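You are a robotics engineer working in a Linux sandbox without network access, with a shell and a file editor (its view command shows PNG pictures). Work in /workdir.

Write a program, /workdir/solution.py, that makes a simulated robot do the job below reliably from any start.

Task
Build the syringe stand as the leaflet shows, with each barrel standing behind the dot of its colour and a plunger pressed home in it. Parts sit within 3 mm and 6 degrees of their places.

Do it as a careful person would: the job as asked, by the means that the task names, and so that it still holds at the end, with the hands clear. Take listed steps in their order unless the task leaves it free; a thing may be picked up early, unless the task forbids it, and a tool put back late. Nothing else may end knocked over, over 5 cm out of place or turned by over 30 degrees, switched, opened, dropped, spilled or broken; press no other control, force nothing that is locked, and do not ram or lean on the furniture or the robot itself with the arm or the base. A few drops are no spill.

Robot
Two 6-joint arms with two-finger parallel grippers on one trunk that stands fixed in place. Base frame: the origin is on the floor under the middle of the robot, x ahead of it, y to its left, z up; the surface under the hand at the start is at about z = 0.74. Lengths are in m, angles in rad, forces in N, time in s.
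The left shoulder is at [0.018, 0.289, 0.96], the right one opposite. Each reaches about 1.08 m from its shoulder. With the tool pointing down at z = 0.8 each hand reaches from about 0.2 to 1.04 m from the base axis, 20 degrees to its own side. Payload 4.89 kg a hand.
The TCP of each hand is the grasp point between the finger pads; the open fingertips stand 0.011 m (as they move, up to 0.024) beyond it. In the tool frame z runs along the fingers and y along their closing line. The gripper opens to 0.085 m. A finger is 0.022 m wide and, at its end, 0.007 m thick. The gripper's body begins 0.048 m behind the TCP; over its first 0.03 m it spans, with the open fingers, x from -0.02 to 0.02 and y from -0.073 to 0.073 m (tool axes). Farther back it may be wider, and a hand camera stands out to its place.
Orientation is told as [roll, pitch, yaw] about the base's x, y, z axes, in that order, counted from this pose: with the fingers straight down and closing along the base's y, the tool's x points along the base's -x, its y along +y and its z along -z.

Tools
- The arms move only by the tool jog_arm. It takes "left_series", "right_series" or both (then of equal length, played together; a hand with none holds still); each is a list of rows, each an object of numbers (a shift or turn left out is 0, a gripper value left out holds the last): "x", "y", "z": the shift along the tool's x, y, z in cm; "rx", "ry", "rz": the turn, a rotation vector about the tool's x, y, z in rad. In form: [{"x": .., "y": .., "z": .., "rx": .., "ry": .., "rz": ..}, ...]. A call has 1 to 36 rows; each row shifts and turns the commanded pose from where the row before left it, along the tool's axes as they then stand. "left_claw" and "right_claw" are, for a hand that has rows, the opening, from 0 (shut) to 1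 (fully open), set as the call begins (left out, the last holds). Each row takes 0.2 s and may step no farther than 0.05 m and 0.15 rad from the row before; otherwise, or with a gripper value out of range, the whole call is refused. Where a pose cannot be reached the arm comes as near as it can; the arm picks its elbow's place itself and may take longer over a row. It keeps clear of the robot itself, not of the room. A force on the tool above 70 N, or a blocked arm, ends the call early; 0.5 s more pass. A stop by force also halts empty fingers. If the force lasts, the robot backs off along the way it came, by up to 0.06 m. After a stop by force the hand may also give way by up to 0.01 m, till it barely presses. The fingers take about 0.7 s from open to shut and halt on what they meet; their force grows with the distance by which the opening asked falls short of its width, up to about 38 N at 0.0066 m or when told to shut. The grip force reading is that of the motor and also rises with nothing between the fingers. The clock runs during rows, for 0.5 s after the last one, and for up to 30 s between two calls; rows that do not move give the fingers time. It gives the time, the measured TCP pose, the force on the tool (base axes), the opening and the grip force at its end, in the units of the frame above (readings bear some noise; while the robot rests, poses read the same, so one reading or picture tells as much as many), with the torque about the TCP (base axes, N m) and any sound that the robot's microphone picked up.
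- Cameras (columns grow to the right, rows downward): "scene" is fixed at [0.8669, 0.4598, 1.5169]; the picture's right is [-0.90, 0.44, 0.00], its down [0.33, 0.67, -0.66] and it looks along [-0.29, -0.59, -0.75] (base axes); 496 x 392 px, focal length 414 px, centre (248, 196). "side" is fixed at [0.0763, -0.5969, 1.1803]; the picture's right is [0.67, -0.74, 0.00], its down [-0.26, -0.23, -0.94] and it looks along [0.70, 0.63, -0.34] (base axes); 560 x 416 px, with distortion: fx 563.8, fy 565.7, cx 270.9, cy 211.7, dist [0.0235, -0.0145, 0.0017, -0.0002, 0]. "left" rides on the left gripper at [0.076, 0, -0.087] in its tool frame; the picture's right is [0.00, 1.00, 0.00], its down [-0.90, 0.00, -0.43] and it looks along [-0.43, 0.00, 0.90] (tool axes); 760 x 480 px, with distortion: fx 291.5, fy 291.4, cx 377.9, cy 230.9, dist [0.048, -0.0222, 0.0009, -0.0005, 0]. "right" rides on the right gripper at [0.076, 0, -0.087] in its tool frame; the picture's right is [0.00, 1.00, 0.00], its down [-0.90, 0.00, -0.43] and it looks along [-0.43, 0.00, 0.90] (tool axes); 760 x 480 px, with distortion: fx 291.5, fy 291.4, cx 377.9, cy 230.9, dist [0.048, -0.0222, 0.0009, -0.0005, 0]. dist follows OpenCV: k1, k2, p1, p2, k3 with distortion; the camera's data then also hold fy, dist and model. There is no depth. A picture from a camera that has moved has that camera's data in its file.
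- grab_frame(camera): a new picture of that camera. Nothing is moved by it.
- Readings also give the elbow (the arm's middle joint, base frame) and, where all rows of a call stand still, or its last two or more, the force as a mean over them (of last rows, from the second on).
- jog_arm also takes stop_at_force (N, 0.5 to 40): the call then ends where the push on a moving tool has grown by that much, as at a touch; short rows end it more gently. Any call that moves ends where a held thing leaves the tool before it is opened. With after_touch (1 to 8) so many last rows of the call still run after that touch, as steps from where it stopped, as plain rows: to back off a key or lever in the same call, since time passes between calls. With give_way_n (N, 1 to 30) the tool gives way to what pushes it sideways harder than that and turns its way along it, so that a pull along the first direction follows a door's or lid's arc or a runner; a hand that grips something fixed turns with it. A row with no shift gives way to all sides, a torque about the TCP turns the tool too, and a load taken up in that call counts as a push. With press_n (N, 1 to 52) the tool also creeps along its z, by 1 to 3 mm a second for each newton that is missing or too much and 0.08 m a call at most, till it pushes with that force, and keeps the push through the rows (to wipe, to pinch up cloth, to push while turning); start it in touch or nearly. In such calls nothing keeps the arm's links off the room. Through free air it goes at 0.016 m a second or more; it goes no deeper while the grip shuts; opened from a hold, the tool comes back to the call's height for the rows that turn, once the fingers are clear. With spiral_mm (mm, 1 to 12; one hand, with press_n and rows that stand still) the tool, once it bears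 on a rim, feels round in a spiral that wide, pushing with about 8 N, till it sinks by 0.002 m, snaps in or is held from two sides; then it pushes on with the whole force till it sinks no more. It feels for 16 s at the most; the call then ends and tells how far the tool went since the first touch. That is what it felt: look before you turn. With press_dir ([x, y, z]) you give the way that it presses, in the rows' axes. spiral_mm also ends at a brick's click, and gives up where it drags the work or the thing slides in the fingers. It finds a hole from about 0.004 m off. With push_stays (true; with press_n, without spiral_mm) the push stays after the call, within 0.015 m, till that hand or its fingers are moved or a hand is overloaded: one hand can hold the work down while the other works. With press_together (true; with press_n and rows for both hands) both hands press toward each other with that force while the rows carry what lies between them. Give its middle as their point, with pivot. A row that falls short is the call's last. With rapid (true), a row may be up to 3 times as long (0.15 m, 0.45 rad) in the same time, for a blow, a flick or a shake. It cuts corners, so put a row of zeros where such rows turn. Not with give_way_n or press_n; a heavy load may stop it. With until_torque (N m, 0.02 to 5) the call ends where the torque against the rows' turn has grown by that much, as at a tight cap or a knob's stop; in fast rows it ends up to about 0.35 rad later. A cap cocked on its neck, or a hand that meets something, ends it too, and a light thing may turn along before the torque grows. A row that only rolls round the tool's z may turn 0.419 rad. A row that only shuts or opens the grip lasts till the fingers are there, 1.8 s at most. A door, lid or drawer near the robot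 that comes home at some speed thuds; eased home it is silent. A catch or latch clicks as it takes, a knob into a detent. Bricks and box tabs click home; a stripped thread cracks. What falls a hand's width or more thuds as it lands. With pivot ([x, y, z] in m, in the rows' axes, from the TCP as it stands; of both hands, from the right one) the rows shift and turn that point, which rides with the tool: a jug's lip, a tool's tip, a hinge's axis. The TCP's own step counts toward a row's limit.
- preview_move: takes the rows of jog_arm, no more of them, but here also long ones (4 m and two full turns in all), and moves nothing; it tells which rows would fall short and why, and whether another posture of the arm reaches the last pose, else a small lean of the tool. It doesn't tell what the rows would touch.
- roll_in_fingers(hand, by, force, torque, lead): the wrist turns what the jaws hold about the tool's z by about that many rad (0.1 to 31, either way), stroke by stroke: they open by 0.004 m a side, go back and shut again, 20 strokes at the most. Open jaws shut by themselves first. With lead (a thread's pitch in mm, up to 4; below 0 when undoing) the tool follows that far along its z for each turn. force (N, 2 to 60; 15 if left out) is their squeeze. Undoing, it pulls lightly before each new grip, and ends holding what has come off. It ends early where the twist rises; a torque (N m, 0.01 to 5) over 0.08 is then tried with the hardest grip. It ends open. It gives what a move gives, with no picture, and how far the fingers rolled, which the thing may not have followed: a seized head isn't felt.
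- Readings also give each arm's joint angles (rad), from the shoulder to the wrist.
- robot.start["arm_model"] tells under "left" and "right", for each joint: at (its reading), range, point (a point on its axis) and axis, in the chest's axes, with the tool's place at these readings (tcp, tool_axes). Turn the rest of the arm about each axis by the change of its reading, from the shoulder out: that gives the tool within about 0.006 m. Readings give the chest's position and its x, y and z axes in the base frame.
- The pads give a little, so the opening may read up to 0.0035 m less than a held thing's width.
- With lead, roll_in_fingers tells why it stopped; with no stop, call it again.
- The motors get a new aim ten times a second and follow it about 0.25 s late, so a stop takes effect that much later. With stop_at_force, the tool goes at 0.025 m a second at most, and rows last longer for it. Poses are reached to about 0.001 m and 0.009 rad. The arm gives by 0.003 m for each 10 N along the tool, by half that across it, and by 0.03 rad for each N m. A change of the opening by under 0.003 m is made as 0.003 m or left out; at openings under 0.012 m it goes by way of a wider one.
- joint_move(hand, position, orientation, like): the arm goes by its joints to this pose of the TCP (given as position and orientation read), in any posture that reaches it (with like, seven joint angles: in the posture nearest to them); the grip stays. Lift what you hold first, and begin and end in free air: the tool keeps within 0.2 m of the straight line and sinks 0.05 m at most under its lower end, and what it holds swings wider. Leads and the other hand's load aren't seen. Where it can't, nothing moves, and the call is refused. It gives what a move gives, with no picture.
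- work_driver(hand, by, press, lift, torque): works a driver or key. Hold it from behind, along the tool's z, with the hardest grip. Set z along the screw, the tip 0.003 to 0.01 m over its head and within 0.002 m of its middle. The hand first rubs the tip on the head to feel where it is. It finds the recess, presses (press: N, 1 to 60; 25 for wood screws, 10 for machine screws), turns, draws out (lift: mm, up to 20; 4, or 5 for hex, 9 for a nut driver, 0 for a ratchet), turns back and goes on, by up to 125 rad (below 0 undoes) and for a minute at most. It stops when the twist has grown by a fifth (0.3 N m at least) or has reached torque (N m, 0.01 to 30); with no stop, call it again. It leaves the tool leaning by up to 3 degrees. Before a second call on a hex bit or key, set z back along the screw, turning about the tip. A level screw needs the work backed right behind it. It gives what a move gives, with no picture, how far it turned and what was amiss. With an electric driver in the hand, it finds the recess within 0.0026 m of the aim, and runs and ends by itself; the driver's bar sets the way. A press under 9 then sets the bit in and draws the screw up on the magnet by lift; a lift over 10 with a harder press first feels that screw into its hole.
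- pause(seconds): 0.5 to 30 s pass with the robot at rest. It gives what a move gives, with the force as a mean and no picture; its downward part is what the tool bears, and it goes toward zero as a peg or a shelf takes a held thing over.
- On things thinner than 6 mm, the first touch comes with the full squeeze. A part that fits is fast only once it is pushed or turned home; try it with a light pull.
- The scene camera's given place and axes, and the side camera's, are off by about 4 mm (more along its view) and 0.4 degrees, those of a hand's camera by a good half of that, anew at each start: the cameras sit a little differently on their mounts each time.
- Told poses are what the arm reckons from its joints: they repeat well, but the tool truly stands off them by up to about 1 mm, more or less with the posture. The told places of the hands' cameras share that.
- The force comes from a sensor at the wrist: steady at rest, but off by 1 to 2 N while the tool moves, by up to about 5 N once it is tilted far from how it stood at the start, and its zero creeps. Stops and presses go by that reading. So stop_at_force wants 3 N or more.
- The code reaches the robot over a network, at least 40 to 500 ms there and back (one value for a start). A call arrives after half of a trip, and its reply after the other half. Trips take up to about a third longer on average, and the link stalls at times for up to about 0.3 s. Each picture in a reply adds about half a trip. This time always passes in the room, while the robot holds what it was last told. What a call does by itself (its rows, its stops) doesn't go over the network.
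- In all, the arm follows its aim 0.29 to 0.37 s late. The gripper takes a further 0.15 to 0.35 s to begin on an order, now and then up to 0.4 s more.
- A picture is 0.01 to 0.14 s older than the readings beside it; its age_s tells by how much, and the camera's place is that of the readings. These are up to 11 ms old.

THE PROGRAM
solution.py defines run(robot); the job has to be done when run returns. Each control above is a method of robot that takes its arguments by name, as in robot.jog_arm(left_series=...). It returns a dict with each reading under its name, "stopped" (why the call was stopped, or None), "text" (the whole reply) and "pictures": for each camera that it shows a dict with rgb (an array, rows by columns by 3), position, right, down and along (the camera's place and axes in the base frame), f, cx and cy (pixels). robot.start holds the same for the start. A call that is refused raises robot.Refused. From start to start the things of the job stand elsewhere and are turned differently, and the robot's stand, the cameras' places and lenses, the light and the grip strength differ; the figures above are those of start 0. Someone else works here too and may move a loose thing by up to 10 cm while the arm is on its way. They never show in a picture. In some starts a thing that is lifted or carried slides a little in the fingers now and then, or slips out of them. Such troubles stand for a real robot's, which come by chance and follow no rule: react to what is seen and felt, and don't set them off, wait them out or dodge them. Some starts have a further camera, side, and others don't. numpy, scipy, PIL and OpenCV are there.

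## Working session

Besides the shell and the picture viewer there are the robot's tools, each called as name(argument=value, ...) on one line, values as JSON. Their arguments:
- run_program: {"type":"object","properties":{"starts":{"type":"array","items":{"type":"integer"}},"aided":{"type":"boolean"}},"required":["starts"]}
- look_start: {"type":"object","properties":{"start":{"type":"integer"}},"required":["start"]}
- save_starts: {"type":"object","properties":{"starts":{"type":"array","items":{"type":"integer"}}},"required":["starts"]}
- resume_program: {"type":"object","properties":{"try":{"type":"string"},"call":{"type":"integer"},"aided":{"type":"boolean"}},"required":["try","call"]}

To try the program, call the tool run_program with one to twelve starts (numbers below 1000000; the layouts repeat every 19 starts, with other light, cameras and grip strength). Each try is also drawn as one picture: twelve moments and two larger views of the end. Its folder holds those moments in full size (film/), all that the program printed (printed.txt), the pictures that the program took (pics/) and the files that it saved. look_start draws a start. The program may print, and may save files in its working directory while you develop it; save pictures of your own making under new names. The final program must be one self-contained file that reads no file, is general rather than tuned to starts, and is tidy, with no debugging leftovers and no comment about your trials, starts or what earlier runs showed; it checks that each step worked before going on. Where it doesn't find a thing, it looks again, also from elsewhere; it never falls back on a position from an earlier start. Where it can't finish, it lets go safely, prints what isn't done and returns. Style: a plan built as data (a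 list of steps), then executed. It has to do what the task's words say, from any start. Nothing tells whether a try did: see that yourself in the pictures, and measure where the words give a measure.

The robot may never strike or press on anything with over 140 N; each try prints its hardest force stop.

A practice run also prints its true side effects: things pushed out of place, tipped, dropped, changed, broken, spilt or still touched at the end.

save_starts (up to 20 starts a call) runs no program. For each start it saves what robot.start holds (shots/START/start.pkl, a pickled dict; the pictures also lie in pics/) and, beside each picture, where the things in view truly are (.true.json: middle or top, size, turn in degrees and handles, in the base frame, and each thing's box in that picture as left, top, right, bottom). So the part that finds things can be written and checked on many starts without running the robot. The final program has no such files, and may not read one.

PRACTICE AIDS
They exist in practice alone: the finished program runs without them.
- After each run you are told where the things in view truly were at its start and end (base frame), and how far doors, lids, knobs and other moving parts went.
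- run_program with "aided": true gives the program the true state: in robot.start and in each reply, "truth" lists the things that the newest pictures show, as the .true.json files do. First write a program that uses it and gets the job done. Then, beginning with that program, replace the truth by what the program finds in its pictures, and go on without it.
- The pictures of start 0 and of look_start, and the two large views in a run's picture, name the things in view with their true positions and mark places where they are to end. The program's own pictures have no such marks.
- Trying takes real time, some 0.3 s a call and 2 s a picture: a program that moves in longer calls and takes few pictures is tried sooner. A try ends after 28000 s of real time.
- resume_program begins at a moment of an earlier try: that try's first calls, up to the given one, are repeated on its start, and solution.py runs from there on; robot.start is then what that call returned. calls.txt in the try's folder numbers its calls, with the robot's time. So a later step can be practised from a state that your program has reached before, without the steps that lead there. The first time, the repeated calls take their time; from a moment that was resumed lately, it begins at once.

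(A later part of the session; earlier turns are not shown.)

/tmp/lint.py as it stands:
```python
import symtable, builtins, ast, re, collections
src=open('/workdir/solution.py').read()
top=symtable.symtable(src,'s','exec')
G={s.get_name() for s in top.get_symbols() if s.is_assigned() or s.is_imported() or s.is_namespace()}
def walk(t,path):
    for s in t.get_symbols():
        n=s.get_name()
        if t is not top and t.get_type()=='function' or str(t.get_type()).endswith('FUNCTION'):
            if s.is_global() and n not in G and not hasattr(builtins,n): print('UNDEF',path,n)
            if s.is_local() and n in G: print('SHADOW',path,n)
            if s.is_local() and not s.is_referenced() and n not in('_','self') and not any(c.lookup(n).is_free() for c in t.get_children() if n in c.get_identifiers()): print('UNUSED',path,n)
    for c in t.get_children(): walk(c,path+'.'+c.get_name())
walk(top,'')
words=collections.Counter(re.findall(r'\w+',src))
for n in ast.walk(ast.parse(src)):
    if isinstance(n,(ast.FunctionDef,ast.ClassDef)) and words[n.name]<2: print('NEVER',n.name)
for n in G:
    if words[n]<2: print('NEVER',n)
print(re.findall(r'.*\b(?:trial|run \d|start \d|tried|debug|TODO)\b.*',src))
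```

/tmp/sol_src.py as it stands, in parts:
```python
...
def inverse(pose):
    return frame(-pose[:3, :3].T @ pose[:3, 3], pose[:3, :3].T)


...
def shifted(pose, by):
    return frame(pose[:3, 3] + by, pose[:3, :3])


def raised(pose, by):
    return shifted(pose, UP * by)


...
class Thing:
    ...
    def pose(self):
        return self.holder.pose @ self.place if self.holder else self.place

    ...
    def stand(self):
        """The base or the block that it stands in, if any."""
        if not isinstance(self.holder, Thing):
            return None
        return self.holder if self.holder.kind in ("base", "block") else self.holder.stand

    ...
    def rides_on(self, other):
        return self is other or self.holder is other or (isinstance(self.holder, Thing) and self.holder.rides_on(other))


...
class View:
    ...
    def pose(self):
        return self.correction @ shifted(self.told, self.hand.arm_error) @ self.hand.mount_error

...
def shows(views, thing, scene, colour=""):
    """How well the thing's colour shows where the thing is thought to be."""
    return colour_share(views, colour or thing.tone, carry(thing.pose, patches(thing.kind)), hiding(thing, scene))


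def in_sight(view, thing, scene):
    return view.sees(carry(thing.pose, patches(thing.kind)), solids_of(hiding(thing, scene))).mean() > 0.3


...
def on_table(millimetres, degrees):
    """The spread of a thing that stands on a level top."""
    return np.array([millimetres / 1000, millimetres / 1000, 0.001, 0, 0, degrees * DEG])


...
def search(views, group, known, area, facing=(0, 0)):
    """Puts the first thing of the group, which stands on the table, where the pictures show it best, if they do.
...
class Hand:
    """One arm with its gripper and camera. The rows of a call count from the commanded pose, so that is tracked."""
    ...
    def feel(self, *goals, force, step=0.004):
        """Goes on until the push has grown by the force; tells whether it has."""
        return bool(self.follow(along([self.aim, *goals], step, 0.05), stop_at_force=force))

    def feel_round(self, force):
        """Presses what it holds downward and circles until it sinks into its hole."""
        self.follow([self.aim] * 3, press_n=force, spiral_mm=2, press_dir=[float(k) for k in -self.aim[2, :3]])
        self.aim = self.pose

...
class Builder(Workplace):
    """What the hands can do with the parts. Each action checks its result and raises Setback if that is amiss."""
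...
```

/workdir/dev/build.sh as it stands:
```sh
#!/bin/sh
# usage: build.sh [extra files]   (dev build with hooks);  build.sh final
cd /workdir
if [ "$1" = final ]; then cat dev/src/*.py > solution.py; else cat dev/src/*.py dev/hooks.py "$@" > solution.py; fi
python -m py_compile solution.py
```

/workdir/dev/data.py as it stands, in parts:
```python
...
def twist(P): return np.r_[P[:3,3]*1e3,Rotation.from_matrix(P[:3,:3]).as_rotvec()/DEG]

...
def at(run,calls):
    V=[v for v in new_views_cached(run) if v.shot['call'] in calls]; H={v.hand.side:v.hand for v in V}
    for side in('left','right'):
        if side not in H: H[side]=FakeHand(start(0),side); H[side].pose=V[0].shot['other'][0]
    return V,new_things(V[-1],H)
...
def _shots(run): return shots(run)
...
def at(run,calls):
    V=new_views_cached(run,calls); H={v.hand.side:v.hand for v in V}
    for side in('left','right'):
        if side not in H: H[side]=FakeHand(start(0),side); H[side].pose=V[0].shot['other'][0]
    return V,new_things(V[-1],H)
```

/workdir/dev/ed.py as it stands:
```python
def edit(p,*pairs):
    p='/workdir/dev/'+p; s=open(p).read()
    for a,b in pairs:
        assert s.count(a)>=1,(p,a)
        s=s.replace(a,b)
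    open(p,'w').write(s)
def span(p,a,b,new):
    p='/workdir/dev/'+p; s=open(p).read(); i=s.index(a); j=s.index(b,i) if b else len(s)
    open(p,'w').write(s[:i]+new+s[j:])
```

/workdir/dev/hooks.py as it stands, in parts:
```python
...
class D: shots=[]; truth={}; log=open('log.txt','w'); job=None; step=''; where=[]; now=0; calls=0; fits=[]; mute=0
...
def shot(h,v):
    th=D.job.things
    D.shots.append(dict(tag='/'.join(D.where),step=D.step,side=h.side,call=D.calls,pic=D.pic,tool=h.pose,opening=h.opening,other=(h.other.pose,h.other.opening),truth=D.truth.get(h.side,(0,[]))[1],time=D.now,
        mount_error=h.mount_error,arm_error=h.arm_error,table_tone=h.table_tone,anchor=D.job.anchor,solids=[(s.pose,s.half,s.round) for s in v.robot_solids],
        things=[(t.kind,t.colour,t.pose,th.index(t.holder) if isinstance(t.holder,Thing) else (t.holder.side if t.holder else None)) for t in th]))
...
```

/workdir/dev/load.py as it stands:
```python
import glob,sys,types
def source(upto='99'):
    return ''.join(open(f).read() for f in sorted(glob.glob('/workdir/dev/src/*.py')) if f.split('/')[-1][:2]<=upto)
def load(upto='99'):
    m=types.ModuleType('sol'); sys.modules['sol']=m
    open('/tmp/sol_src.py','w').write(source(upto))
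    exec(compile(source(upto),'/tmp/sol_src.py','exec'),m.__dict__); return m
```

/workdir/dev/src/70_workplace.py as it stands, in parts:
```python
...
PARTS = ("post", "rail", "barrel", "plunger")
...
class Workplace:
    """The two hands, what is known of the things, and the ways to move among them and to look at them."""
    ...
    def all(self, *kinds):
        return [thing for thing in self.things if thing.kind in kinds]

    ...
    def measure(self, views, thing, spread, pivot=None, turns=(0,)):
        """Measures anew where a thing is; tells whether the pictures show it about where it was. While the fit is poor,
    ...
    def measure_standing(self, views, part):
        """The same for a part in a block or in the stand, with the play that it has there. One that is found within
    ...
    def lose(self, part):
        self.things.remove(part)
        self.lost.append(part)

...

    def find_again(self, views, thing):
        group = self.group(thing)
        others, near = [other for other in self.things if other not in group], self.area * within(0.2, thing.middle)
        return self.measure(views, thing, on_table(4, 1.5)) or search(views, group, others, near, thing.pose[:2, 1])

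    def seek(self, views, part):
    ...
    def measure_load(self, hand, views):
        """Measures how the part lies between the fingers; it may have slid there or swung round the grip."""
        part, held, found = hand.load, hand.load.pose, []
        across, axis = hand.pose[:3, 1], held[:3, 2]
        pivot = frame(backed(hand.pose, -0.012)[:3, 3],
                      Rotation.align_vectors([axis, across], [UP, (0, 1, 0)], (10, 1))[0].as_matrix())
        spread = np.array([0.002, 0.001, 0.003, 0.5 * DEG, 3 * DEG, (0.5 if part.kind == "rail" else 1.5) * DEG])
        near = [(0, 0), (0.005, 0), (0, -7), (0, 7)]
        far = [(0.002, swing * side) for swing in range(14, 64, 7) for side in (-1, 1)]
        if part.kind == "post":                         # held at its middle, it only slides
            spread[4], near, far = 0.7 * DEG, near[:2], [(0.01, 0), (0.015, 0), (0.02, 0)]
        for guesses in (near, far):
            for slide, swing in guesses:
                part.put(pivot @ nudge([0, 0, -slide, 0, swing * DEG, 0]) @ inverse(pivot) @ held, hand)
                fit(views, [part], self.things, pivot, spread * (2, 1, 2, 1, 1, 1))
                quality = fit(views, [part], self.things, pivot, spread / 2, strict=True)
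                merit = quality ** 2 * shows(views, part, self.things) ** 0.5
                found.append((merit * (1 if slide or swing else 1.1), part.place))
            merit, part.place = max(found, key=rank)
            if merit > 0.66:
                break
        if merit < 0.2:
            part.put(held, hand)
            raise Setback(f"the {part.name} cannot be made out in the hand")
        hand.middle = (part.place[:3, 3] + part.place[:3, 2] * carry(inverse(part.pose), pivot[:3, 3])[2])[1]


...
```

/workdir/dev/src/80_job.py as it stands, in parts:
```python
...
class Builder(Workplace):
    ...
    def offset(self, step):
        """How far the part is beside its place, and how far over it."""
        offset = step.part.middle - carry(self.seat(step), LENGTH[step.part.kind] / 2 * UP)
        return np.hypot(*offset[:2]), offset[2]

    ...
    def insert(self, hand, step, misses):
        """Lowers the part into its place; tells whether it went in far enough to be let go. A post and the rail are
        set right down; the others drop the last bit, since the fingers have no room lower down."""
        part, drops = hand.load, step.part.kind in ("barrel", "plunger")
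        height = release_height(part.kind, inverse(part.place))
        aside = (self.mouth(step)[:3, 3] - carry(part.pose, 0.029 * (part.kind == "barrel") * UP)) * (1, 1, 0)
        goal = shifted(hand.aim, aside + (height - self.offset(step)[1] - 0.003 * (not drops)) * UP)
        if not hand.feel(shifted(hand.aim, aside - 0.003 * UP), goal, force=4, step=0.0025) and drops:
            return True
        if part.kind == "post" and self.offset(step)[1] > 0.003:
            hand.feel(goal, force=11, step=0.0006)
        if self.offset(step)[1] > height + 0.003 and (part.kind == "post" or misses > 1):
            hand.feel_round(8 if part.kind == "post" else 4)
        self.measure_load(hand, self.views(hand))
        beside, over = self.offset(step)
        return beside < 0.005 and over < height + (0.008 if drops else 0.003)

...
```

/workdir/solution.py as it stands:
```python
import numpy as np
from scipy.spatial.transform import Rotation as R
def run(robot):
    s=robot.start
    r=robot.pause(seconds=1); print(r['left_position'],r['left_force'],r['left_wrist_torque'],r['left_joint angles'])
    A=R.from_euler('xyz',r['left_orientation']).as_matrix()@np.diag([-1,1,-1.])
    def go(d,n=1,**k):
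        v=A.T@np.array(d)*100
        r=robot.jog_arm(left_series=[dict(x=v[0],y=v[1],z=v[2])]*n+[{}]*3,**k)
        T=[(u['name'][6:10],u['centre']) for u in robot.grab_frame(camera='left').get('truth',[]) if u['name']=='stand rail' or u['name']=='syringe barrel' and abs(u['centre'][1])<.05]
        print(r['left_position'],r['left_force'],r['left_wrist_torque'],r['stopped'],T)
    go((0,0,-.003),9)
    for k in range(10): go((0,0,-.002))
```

```bash
cd /workdir; grep -B2 -A3 'insert True.*height -[23]' runs/03[78]*/log.txt | cut -c1-190 | head -24
```

```text
runs/038_start1020/log.txt- 140.9  51     track rl base q 0.87 c 0.92 err   0.4   0.8   0.0 dyaw 0.1  
runs/038_start1020/log.txt- 140.9  51     load 15 q [0.72 0.48 0.72 0.48 0.73 0.67 0.77 0.52] moved 32.7 0.0 err  -1.6   0.0 -32.8 rel  -2.0  -0.8 -32.8 lean 0.1/0 op 0.018 mid 1.9
runs/038_start1020/log.txt: 140.9  51   insert True 0.961 -0.031 0.810 r0 t31 h26 height -32.5
runs/038_start1020/log.txt- 140.9  51   let_go
runs/038_start1020/log.txt- 146.6  55     track rl base q 0.92 c 0.93 err   0.4   0.8  -0.1 dyaw 0.1  
runs/038_start1020/log.txt- 146.6  55     track rl post q 0.98 c 0.81 err   0.4   0.8  -0.4 rel  -0.0  -0.1  -0.3 lean 0.4/0  
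--
runs/038_start1020/log.txt- 198.9  77     track lr base q 0.86 c 0.97 err   0.5   0.8  -0.2 dyaw 0.2  
runs/038_start1020/log.txt- 198.9  77     load 15 q [0.88 0.58 0.9  0.58 0.88 0.58 0.86 0.59] moved 24.7 0.1 err   1.3   1.7 -25.2 rel   0.7   0.9 -25.0 lean 0.1/1 op 0.0175 mid 1.2
runs/038_start1020/log.txt: 198.9  77   insert True 0.861 0.173 0.808 r0 t30 h-4 height -24.8
runs/038_start1020/log.txt- 198.9  77   let_go
runs/038_start1020/log.txt- 204.4  81     track lr base q 0.89 c 0.98 err   0.6   0.6  -0.3 dyaw 0.3  
runs/038_start1020/log.txt- 204.4  81     track lr post q 0.99 c 0.92 err   1.0   1.4  -0.7 rel   0.4   0.8  -0.4 lean 0.5/0  
--
runs/038_start1084/log.txt- 148.7  52     track rl base q 0.96 c 0.70 err   0.8  -0.7  -0.3 dyaw 0.3  
runs/038_start1084/log.txt- 148.7  52     load 15 q [0.92 0.45 0.93 0.45 0.93 0.45 0.6  0.52] moved 31.1 0.0 err  -0.7  -1.0 -31.6 rel  -1.5  -0.3 -31.3 lean 0.1/0 op 0.0181 mid -0.8
runs/038_start1084/log.txt: 148.7  52   insert True 0.856 -0.033 0.809 r-0 t30 h2 height -31.1
runs/038_start1084/log.txt- 148.7  52   let_go
runs/038_start1084/log.txt- 155.1  56     track rl base q 0.96 c 0.74 err   0.8  -0.7  -0.2 dyaw 0.2  
runs/038_start1084/log.txt- 155.1  56     track rl post q 0.93 c 0.76 err   0.3  -0.9  -0.6 rel  -0.5  -0.2  -0.3 lean 0.9/0  
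--
runs/038_start3000/log.txt- 153.2  53     track rl base q 1.00 c 0.95 err   0.1  -1.8  -0.1 dyaw -0.4  
runs/038_start3000/log.txt- 153.2  53     load 15 q [0.87 0.44 0.88 0.44 0.82 0.55 0.76 0.55] moved 31.8 0.0 err  -2.0  -1.9 -32.1 rel  -2.1  -0.1 -32.1 lean 0.0/0 op 0.018 mid -1.7
runs/038_start3000/log.txt: 153.2  53   insert True 0.689 -0.232 0.809 r-0 t30 h8 height -31.8
```

```bash
cd /workdir/dev; python - <<'E'
from ed import edit
edit('src/80_job.py',
('''        if part.kind == "post" and self.offset(step)[1] > 0.003:
            hand.feel(goal, force=11, step=0.0006)
        if self.offset(step)[1] > height + 0.003 and (part.kind == "post" or misses > 1):
            hand.feel_round(8 if part.kind == "post" else 4)
''','''        if self.offset(step)[1] > height + 0.003 and part.kind != "rail":
            hand.feel(goal, force=6 if drops else 11, step=0.0006)
        if self.offset(step)[1] > height + 0.003 and (part.kind == "post" or misses > 1):
            hand.feel_round(8 if part.kind == "post" else 4)
            if drops and (too_deep := height - self.offset(step)[1]) > 0:
                hand.feel(raised(hand.aim, too_deep), force=8)
'''))
edit('src/70_workplace.py',
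('''                merit = quality ** 2 * shows(views, part, self.things) ** 0.5
''','''                sunk = part.pose[2, 3] < TABLE + SEATED[part.kind] - 0.005
                merit = 0 if sunk else quality ** 2 * shows(views, part, self.things) ** 0.5
'''))
E
sed -n 70,120p data.py; cat > t_firm.py <<'E'
# t_firm.py k n : at each recorded take_stock, does measure_standing on the overview agree with the truth?
import os,time,re,glob; os.environ['UPTO']='99'
from data import *
import data
k,n=map(int,sys.argv[1:3]); runs=[d.split('/')[-2] for d in sorted(glob.glob('/workdir/runs/0[23]*/log.txt')) if 'take_stock' in open(d).read()]
N={'rail':'stand rail','post':'stand post','barrel':'syringe barrel','plunger':'syringe plunger'}
for run in runs[k::n]:
    try: sh=data._shots(run)
    except Exception as e: continue
    log=open(f'/workdir/runs/{run}/log.txt').read().split('\n')
    for l in [l for l in log if 'take_stock' in l][:4]:
        c0=int(l[6:].split()[0]); calls=[s['call'] for s in sh if s['call']>c0 and 'overview' in s['tag']][:4]
        try: V,th=at(run,calls)
        except Exception as e: print(run,e); break
        T=[u for v in V for u in v.shot['truth']]
        W=Workplace.__new__(Workplace); W.things=th; W.lost=[]; W.base=th[0]; out=[]; cnt=0
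        for t in W.all('base','block'): W.measure(V,t,on_table(4,1.5))
        for p in W.all(*PARTS):
            if not p.stand: continue
            d=min([np.linalg.norm(p.middle-u['centre']) for u in T if u['name']==N[p.kind]]+[9]); place=p.place
            ns=sum(in_sight(v,p,th) for v in V); ok=W.measure_standing(V,p); p.place=place; cnt+=1
            if ok!=(d<.005) and not p.in_barrel or p.in_barrel and not ok: out.append('%s in %s seen%d ok%d d%.0f'%(p.name,p.stand.kind,ns,ok,d*1e3))
        print(run,c0,cnt,out,flush=True)
E
(python t_firm.py 0 2 > /tmp/f0.txt 2>&1 &  python t_firm.py 1 2 > /tmp/f1.txt 2>&1; wait); cat /tmp/f0.txt /tmp/f1.txt | grep -v '\[\]' | cut -c1-260; cat /tmp/f0.txt /tmp/f1.txt | wc -l
```

```text
    th=[Thing(k,p,None,c) for k,c,p,h in v.shot['things']]
    for t,(k,c,p,h) in zip(th,v.shot['things']):
        if isinstance(h,str): t.put(p,hands[h])
    for t,(k,c,p,h) in zip(th,v.shot['things']):
        if isinstance(h,int): t.put(p,th[h])
    return th
def at(run,calls):
    V=[v for v in new_views_cached(run) if v.shot['call'] in calls]; H={v.hand.side:v.hand for v in V}
    for side in('left','right'):
        if side not in H: H[side]=FakeHand(start(0),side); H[side].pose=V[0].shot['other'][0]
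    return V,new_things(V[-1],H)
import functools
@functools.lru_cache(2)
def _shots(run): return shots(run)
def new_views_cached(run,calls=None):
    class Lazy(list): pass
    s=int(run.split('start')[1]); st=start(s%19); out=[]
    for sh in _shots(run):
        if calls is not None and sh['call'] not in calls: continue
        h=FakeHand(st,sh['side']); h.opening=sh['opening']; h.pose=sh['tool']; h.mount=inverse(h.pose)@shifted(camera_pose(sh['pic']),sh.get('arm_error',np.zeros(3))); h.mount_error=sh['mount_error']; h.table_tone=sh['table_tone']; h.middle=0; h.arm_error=sh.get('arm_error',np.zeros(3))
        v=View(sh['pic'],h,[Solid(p,hf,r) for p,hf,r in sh['solids']]); v.shot=sh; out.append(v)
    return out
def at(run,calls):
    V=new_views_cached(run,calls); H={v.hand.side:v.hand for v in V}
    for side in('left','right'):
        if side not in H: H[side]=FakeHand(start(0),side); H[side].pose=V[0].shot['other'][0]
    return V,new_things(V[-1],H)
022_start16 420 10 ['plunger in base seen0 ok0 d2']
022_start16 449 10 ['plunger in base seen0 ok0 d2']
022_start18 208 10 ['post in base seen4 ok0 d1']
023_start18 135 10 ['post in base seen4 ok0 d3']
027_start18 158 10 ['post in base seen4 ok0 d2']
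038_start3008 189 10 ['post in base seen3 ok1 d11']
038_start3008 203 10 ['post in base seen3 ok1 d11']
038_start3008 217 10 ['post in base seen3 ok1 d11']
022_start17 400 10 ['green barrel in base seen4 ok1 d6']
026_start18 175 10 ['post in base seen4 ok0 d2']
127
```

```bash
cd /workdir/dev; python - <<'E'
from ed import edit
edit('src/70_workplace.py',
('''    def find_again(self, views, thing):
        group = self.group(thing)
''','''    def find_again(self, views, thing):
        """Measures a thing on the table, or searches round its place. If it shows only without the parts that stood in
        it, those count as lost."""
        group, facing = self.group(thing), thing.pose[:2, 1]
'''),
('''        return self.measure(views, thing, on_table(4, 1.5)) or search(views, group, others, near, thing.pose[:2, 1])
''','''        if self.measure(views, thing, on_table(4, 1.5)) or search(views, group, others, near, facing):
            return True
        if len(group) == 1 or not search(views, [thing], others, near, facing):
            return False
        for part in group[1:]:
            self.lose(part)
        return True
'''))
E
cat > spiral.py <<'E'


# dev: every barrel and plunger goes in by the spiral, from 1.5 mm off; first barrel of odd pictures wrecks the rail
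D.most=12
_ins=Builder.insert; _feel=Hand.feel; D.block=0; D.wrecked=False
def feel(self,*goals,force,step=0.004):
    if D.block==2:
        D.block=1; k=self.load.kind; off=np.array([0.0012,0.0012,0])
        return _feel(self,shifted(goals[0],off),shifted(goals[0],off-(0.038 if k=='barrel' else 0.008)*UP),force=force,step=step) or True
    if D.block==1:
        D.block=0; return True
    return _feel(self,*goals,force=force,step=step)
Hand.feel=feel
def insert(self,hand,step,misses):
    if step.part.kind in('barrel','plunger') and misses==0:
        D.block=2; misses=2
    return _ins(self,hand,step,misses)
Builder.insert=insert
E
cd ..; dev/build.sh dev/spiral.py
```

```text
(no output)
```

run_program(starts=[3008,3004], aided=true)

```text
start 3008: the program ran to its end; ended at 1171 s after 385 calls; force stops 0; side effects: none; picture: runs/040_start3008/film.png
truly, at the start (base frame, m): syringe stand base middle [0.668, -0.072, 0.758], turned 90.0 degrees; stand post middle [0.588, 0.169, 0.797], turned -103.0 degrees; stand post middle [0.6, -0.351, 0.797], turned -71.0 degrees; stand rail middle [0.509, -0.057, 0.757], turned -84.0 degrees; syringe barrel middle [0.659, -0.356, 0.805], turned 19.0 degrees; syringe barrel middle [0.695, 0.17, 0.805], turned -103.0 degrees; syringe barrel middle [0.689, -0.293, 0.805], turned -71.0 degrees; syringe barrel middle [0.635, 0.133, 0.805], turned -13.0 degrees; syringe plunger middle [0.706, -0.34, 0.794], turned -71.0 degrees; syringe plunger middle [0.684, 0.122, 0.794], turned -103.0 degrees; syringe plunger middle [0.642, -0.309, 0.794], turned -71.0 degrees; syringe plunger middle [0.646, 0.181, 0.794], turned -103.0 degrees; drying block middle [0.649, -0.334, 0.758], turned -71.0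 degrees; drying block middle [0.639, 0.157, 0.758], turned -103.0 degrees; rail rest middle [0.509, -0.057, 0.746], turned -84.0 degrees
truly, at the end (base frame, m): syringe stand base middle [0.668, -0.072, 0.758], turned 90.0 degrees; stand post middle [0.659, 0.04, 0.797], turned 67.0 degrees; stand post middle [0.657, -0.184, 0.797], turned -61.0 degrees; stand rail middle [0.661, 0.422, 0.745], turned 1.0 degrees; syringe barrel middle [0.659, -0.356, 0.805], turned 19.0 degrees; syringe barrel middle [0.695, 0.17, 0.805], turned -103.0 degrees; syringe barrel middle [0.689, -0.293, 0.805], turned -71.0 degrees; syringe barrel middle [0.635, 0.133, 0.805], turned -13.0 degrees; syringe plunger middle [0.706, -0.34, 0.794], turned -71.0 degrees; syringe plunger middle [0.684, 0.122, 0.794], turned -103.0 degrees; syringe plunger middle [0.642, -0.309, 0.794], turned -71.0 degrees; syringe plunger middle [0.646, 0.182, 0.794], turned -103.0 degrees; drying block middle [0.649, -0.334, 0.758], turned -71.0 degrees; drying block middle [0.639, 0.158, 0.758], turned -103.0 degrees
Setback while trying to build in the post: cannot reshape array of size 14 into shape (3).
Setback while trying to build in the post: cannot reshape array of size 14 into shape (3).
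Setback while trying to build in the post: cannot reshape array of size 14 into shape (3).
Setback while trying to build in the rail: cannot reshape array of size 58 into shape (3).
Setback while trying to build in the rail: cannot reshape array of size 58 into shape (3).
Setback while trying to build in the rail: cannot reshape array of size 59 into shape (3).
Setback while trying to build in the rail: cannot reshape array of size 59 into shape (3).
Setback while trying to build in the rail: cannot reshape array of size 59 into shape (3).
Setback while trying to build in the rail: cannot reshape array of size 59 into shape (3).
Setback while trying to build in the rail: cannot reshape array of size 59 into shape (3).
Setback while trying to build in the rail: cannot reshape array of size 59 into shape (3).
Not done: build in the rail, build in the blue barrel, build in the red barrel, build in the yellow barrel, build in the green barrel, inspect the base, square the blue barrel, square the red barrel, square the yellow barrel, square the green barrel, build in the plunger, press the plunger.
VERDICT False po1.0 po1.0 ra500.1 ba155.1/19 ba200.4/19 ba183.4/77 ba137.9/77 pl172.6 pl217.6 pl176.7 pl132.7

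start 3004: the program ran to its end; ended at 1990 s after 718 calls; force stops 0; side effects: none; picture: runs/040_start3004/film.png
truly, at the start (base frame, m): syringe stand base middle [0.826, 0.055, 0.758], turned -75.0 degrees; stand post middle [0.626, 0.28, 0.797], turned -79.0 degrees; stand post middle [0.72, -0.18, 0.797], turned -116.0 degrees; stand rail middle [0.626, 0.055, 0.757], turned -82.0 degrees; syringe barrel middle [0.757, -0.227, 0.805], turned -26.0 degrees; syringe barrel middle [0.723, 0.325, 0.805], turned -79.0 degrees; syringe barrel middle [0.824, -0.204, 0.805], turned -116.0 degrees; syringe barrel middle [0.684, 0.266, 0.805], turned 11.0 degrees; syringe plunger middle [0.802, -0.249, 0.794], turned -116.0 degrees; syringe plunger middle [0.733, 0.276, 0.794], turned -79.0 degrees; syringe plunger middle [0.78, -0.182, 0.794], turned -116.0 degrees; syringe plunger middle [0.674, 0.315, 0.794], turned -79.0 degrees; drying block middle [0.677, 0.29, 0.758], turned -79.0 degrees; drying block middle [0.767, -0.203, 0.758], turned -116.0 degrees; rail rest middle [0.626, 0.055, 0.746], turned -82.0 degrees
truly, at the end (base frame, m): syringe stand base middle [0.826, 0.056, 0.758], turned -76.0 degrees; stand post middle [0.808, 0.167, 0.797], turned -59.0 degrees; stand post middle [0.864, -0.05, 0.797], turned -76.0 degrees; stand rail middle [0.836, 0.059, 0.823], turned -76.0 degrees; syringe barrel middle [0.819, 0.125, 0.805], turned -76.0 degrees; syringe barrel middle [0.83, 0.081, 0.805], turned -75.0 degrees; syringe barrel middle [0.841, 0.036, 0.805], turned -76.0 degrees; syringe barrel middle [0.853, -0.008, 0.805], turned -76.0 degrees; syringe plunger middle [0.853, -0.008, 0.83], turned -93.0 degrees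; syringe plunger middle [0.819, 0.125, 0.83], turned -66.0 degrees; syringe plunger middle [0.842, 0.036, 0.83], turned -105.0 degrees; syringe plunger middle [0.83, 0.081, 0.83], turned -95.0 degrees; drying block middle [0.677, 0.29, 0.758], turned -79.0 degrees
Setback while trying to build in the post: cannot reshape array of size 14 into shape (3).
Setback while trying to build in the post: cannot reshape array of size 13 into shape (3).
Setback while trying to build in the post: cannot reshape array of size 14 into shape (3).
Setback while trying to build in the post: cannot reshape array of size 14 into shape (3).
Setback while trying to build in the post: cannot reshape array of size 14 into shape (3).
Setback while trying to build in the post: cannot reshape array of size 14 into shape (3).
Setback while trying to build in the post: cannot reshape array of size 14 into shape (3).
Setback while trying to build in the post: cannot reshape array of size 14 into shape (3).
Setback while trying to build in the rail: cannot reshape array of size 59 into shape (3).
Setback while trying to build in the yellow barrel: the base is not where it was.
Setback while trying to build in the yellow barrel: the base is not where it was.
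The stand is built.
VERDICT True po0.7 po1.3 ra0.7 ba0.6/0 ba0.6/1 ba0.6/0 ba0.9/0 pl0.4 pl0.4 pl0.8 pl0.8
```

```bash
cd /workdir/dev; python - <<'E'
from ed import edit
edit('src/70_workplace.py',
('''                sunk = part.pose[2, 3] < TABLE + SEATED[part.kind] - 0.005
                merit = 0 if sunk else quality ** 2 * shows(views, part, self.things) ** 0.5
''','''                possible = part.pose[2, 3] > TABLE + SEATED[part.kind] - 0.005
                merit = possible * quality ** 2 * shows(views, part, self.things) ** 0.5
'''))
E
cd ..; grep -n -B7 -A8 'base is not' runs/040_start3004/log.txt | cut -c1-170; grep -A3 'spiral' runs/040_start3004/log.txt | grep 'insert\|load' | cut -c1-190
```

```text
285-1045.4 373     track lr rail q 0.81 c 0.88 err  -0.8  -0.1  -0.5 rel  -0.2  -0.2  -0.2 dyaw 0.3 lean 0.1/0  
286-1045.4 373     load 12 q [0.94 0.91 0.93 0.91 0.94 0.91 0.91 0.91] moved 0.8 0.3 err  -1.3   0.1  -0.5 rel  -0.7  -0.0  -0.2 dyaw 0.6 lean 0.5/1 op 0.0172 mid 1.0
287-1045.4 373   line_up
288-1053.6 377     track lr base q 0.83 c 0.88 err  -0.4   0.3  -0.2 dyaw 0.3  
289-1053.6 377     load 12 q [0.91 0.95 0.9  0.95 0.91 0.95 0.91 0.95] moved 0.6 0.2 err  -1.6  -0.4   0.0 rel  -1.2  -0.7   0.3 dyaw 1.2 lean 0.6/1 op 0.0172 mid 0.9
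290-1059.8 378     spiral
291-1082.1 382     track lr base q 0.53 c 0.80 err  -0.4   0.3  -0.2 dyaw 0.3  MISSING
292:1082.1 382 !!!! track the base is not where it was fits [0.95 0.53 0.8 ]
293-1082.1 382   recover
294-1096.6 385   take_stock
295-1103.4 389     track rr base q 0.81 c 0.87 err  -0.1   0.1  -1.2 dyaw 0.3  
296-1103.4 389     track rr block q 0.91 c 0.97 err  -0.4  -0.1  -0.7 dyaw 0.1  
297-1103.4 389     track rr block q 0.92 c 0.97 err  -1.4  -0.1  -0.2 dyaw -0.5  
298-1103.4 389     track rr leaflet q 0.68 c 0.96   
299-1103.4 389 == build in the yellow barrel -0.023
300-1103.4 389   bring
--
304-1113.9 393     track lr rail q 0.81 c 0.90 err  -0.7   0.9  -0.6 rel  -0.2   0.3  -0.3 dyaw 0.3 lean 0.1/0  
305-1113.9 393     load 12 q [0.88 0.94 0.87 0.94 0.87 0.94 0.87 0.94] moved 1.1 1.2 err  -1.2   0.8   0.2 rel  -0.6   0.3   0.6 dyaw 1.4 lean 1.5/2 op 0.0172 mid 1.0
306-1113.9 393   line_up
307-1122.0 397     track lr base q 0.84 c 0.88 err  -0.6   0.6  -0.0 dyaw 0.2  
308-1122.0 397     load 12 q [0.92 0.96 0.92 0.96 0.92 0.96 0.9  0.96] moved 0.3 0.2 err  -1.6   0.3   0.2 rel  -1.0  -0.2   0.2 dyaw 1.3 lean 0.1/0 op 0.0172 mid 1.0
309-1128.2 398     spiral
310-1150.2 402     track lr base q 0.54 c 0.82 err  -0.6   0.6  -0.0 dyaw 0.2  MISSING
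311:1150.2 402 !!!! track the base is not where it was fits [0.96 0.54 0.82]
312-1150.2 402   recover
313-1166.3 406   take_stock
314-1173.1 410     track rr base q 0.80 c 0.83 err   0.8   1.0  -1.4 dyaw 0.5  
315-1173.1 410     track rr block q 0.90 c 0.97 err  -0.3   0.6  -1.4 dyaw 0.1  
316-1173.1 410     track rr block q 0.92 c 0.97 err  -1.0   0.1  -0.8 dyaw -0.5  
317-1173.1 410     track rr leaflet q 0.70 c 0.96   
318-1173.1 410 == build in the yellow barrel -0.023
319-1173.1 410   bring
 911.8 326     load 12 q [0.87 0.92 0.87 0.92 0.85 0.92 0.89 0.92] moved 0.2 0.4 err  -1.0   1.2   0.1 rel  -1.2   1.1   0.2 dyaw 1.5 lean 0.8/1 op 0.0172 mid 0.9
 911.8 326   insert True 0.847 -0.002 0.853 r-1 t50 h-45 height 10.7
 997.1 354     load 12 q [0.9  0.93 0.9  0.93 0.77 0.84 0.91 0.93] moved 1.7 1.4 err  -1.2   0.7  -0.1 rel  -0.2   0.3  -0.4 dyaw -0.0 lean 1.4/1 op 0.0172 mid 1.3
 997.1 354   insert True 0.811 0.125 0.855 r-0 t45 h14 height 14.2
1220.3 423     load 12 q [0.95 0.94 0.95 0.94 0.75 0.95 0.96 0.94] moved 1.0 1.0 err  -1.6  -0.1   0.3 rel  -1.7  -1.0   0.3 dyaw 1.4 lean 1.5/2 op 0.0172 mid 1.0
1220.3 423   insert True 0.825 0.079 0.856 r-0 t41 h14 height 18.8
1308.6 452     load 12 q [0.77 0.93 0.79 0.93 0.76 0.93 0.84 0.93] moved 1.4 1.3 err  -0.5   0.1  -0.7 rel   0.1  -0.8  -0.8 dyaw -0.1 lean 0.8/0 op 0.0172 mid 1.1
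1308.6 452   insert True 0.833 0.035 0.855 r0 t40 h14 height 18.7
1484.5 520     load 60 q [0.75 0.41 0.67 0.07 0.81 0.39 0.76 0.38] moved 10.6 5.4 err   5.5   1.6   0.7 rel   5.7  -0.1   0.7 lean 5.5/2 op 0.0119 mid 1.0
1484.5 520   insert False 0.836 0.035 0.889 r0 t49 h14 height 26.7
1582.7 555     load 60 q [0.8  0.46 0.44 0.   0.67 0.13 0.66 0.39] moved 2.1 1.5 err  -0.2  -0.2  -0.6 rel  -0.3  -0.8  -0.9 lean 2.2/2 op 0.0119 mid 1.0
1582.7 555   insert True 0.847 -0.009 0.889 r-1 t50 h14 height 24.9
1668.2 583     load 12 q [0.97 0.54 0.97 0.54 0.92 0.52 0.92 0.54] moved 0.7 0.3 err   1.0   0.0  -0.5 rel   1.3  -0.1  -0.4 lean 0.4/1 op 0.0132 mid 0.8
1668.2 583   insert True 0.822 0.082 0.888 r-0 t50 h-15 height 26.4
1736.3 608     load 60 q [0.85 0.46 0.86 0.44 0.88 0.48 0.83 0.43] moved 7.0 3.6 err   3.0   1.6   0.4 rel   3.4   1.6   0.3 lean 3.4/2 op 0.0125 mid 2.0
1736.3 608   insert False 0.811 0.127 0.888 r-1 t50 h0 height 26.2
```

```bash
cd /workdir/dev; python - <<'E'
import os; os.environ['UPTO']='99'
from data import *
import data
run='040_start3004'
for calls in ((376,377),(381,382),(401,402),(422,423),(325,326)):
    V,th=at(run,calls); V[1].correction=V[1].shot['anchor']; b=th[0]; g=[t for t in th if t is b or t.rides_on(b)]; p=b.pose
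    for v in V:
        b.place=p; q=fit([v],g,th,b.pose,on_table(4,1.5)); 
        d=twist(inverse(p)@b.pose); b.place=p
        q6=fit([v],g,th,v.pose,np.array([.003]*3+[2*DEG]*3)); d6=twist(inverse(v.pose)@b.pose@inverse(p)@v.pose)
        print(v.shot['call'],v.hand.side,'%.2f'%q,np.round(d,1),'%.2f'%q6,np.round(d6,1),'age',v.shot['pic'].get('age_s'),[(u['name'][6:10],u['centre'],u['yaw']) for u in v.shot['truth'] if u['name'] in('stand rail','syringe stand base')])
E
sed -n 378,384p ../runs/040_start3004/calls.txt
```

```text
376 left 0.88 [-0.3  0.1  0.3  0.   0.  -0. ] 0.88 [-0.2 -0.1 -0.4 -0.2  0.1  0.1] age 0.094 [('e st', [0.826, 0.055, 0.758], -76.0), ('rail', [0.836, 0.058, 0.823], -76.0)]
377 right 0.76 [0.1 0.  0.  0.  0.  0.1] 0.76 [-0.2 -0.9 -0.2 -0.1  0.1 -0.1] age 0.077 [('e st', [0.826, 0.055, 0.758], -76.0), ('rail', [0.836, 0.058, 0.823], -76.0)]
381 left 0.56 [-0.5 -0.3  0.3  0.   0.   0.1] 0.56 [ 0.6  0.4 -0.2  0.1 -0.  -0.1] age 0.092 [('e st', [0.826, 0.055, 0.758], -76.0), ('rail', [0.837, 0.061, 0.824], -76.0)]
382 right 0.61 [-1.8  1.7  0.6  0.   0.   0.1] 0.61 [-2.2  3.3  0.7  0.2  0.1  0.2] age 0.085 [('e st', [0.826, 0.055, 0.758], -76.0), ('rail', [0.837, 0.061, 0.824], -76.0)]
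401 left 0.60 [-0.   0.3  0.2  0.   0.  -0.1] 0.60 [ 0.1  0.4  0.2  0.1 -0.   0. ] age 0.085 [('e st', [0.826, 0.055, 0.758], -76.0), ('rail', [0.838, 0.06, 0.823], -76.0)]
402 right 0.47 [-0.7  0.7  0.3  0.   0.   1. ] 0.58 [-4.3  1.2  1.5  0.   0.   0.6] age 0.102 [('e st', [0.826, 0.055, 0.758], -76.0), ('rail', [0.838, 0.06, 0.823], -76.0)]
422 left 0.63 [-0.2  0.2  0.1  0.   0.   0.1] 0.66 [-0.5  1.4  0.6  0.5  0.3 -0.1] age 0.087 [('e st', [0.826, 0.055, 0.758], -76.0), ('rail', [0.838, 0.059, 0.823], -76.0)]
423 right 0.62 [0.6 1.3 0.5 0.  0.  0.1] 0.71 [-5.6  3.2 -0.5  0.4  0.3  0.9] age 0.08 [('e st', [0.826, 0.055, 0.758], -76.0), ('rail', [0.838, 0.059, 0.823], -76.0)]
325 left 0.66 [-2.5 -0.7  1.7  0.   0.   0.4] 0.81 [ 2.9  2.3 -0.8  0.7 -0.3 -1. ] age 0.074 [('e st', [0.826, 0.055, 0.758], -76.0), ('rail', [0.837, 0.058, 0.823], -76.0)]
326 right 0.64 [-0.4  1.1  0.2  0.   0.   0.1] 0.63 [-0.1  0.7  0.4 -0.   0.  -0.1] age 0.09 [('e st', [0.826, 0.055, 0.758], -76.0), ('rail', [0.837, 0.058, 0.823], -76.0)]
378 1059.8 s jog_arm
379 1081.0 s jog_arm
380 1082.1 s jog_arm
381 1082.3 s grab_frame
382 1082.7 s grab_frame
383 1085.8 s jog_arm
384 1091.5 s jog_arm
```

```bash
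cd /workdir; dev/build.sh; grep -n '.\{121,\}' dev/src/*.py; python /tmp/lint.py 2>&1 | tail -3
```

```text
NEVER __str__
NEVER __getattr__
['        it is tried with the thing turned about its axis."""', 'PRESS_FORCES = (14, 24, 38)         # tried in turn until the plunger snaps', '        """A random cost, so that a step that has failed is tried in another way."""']
```

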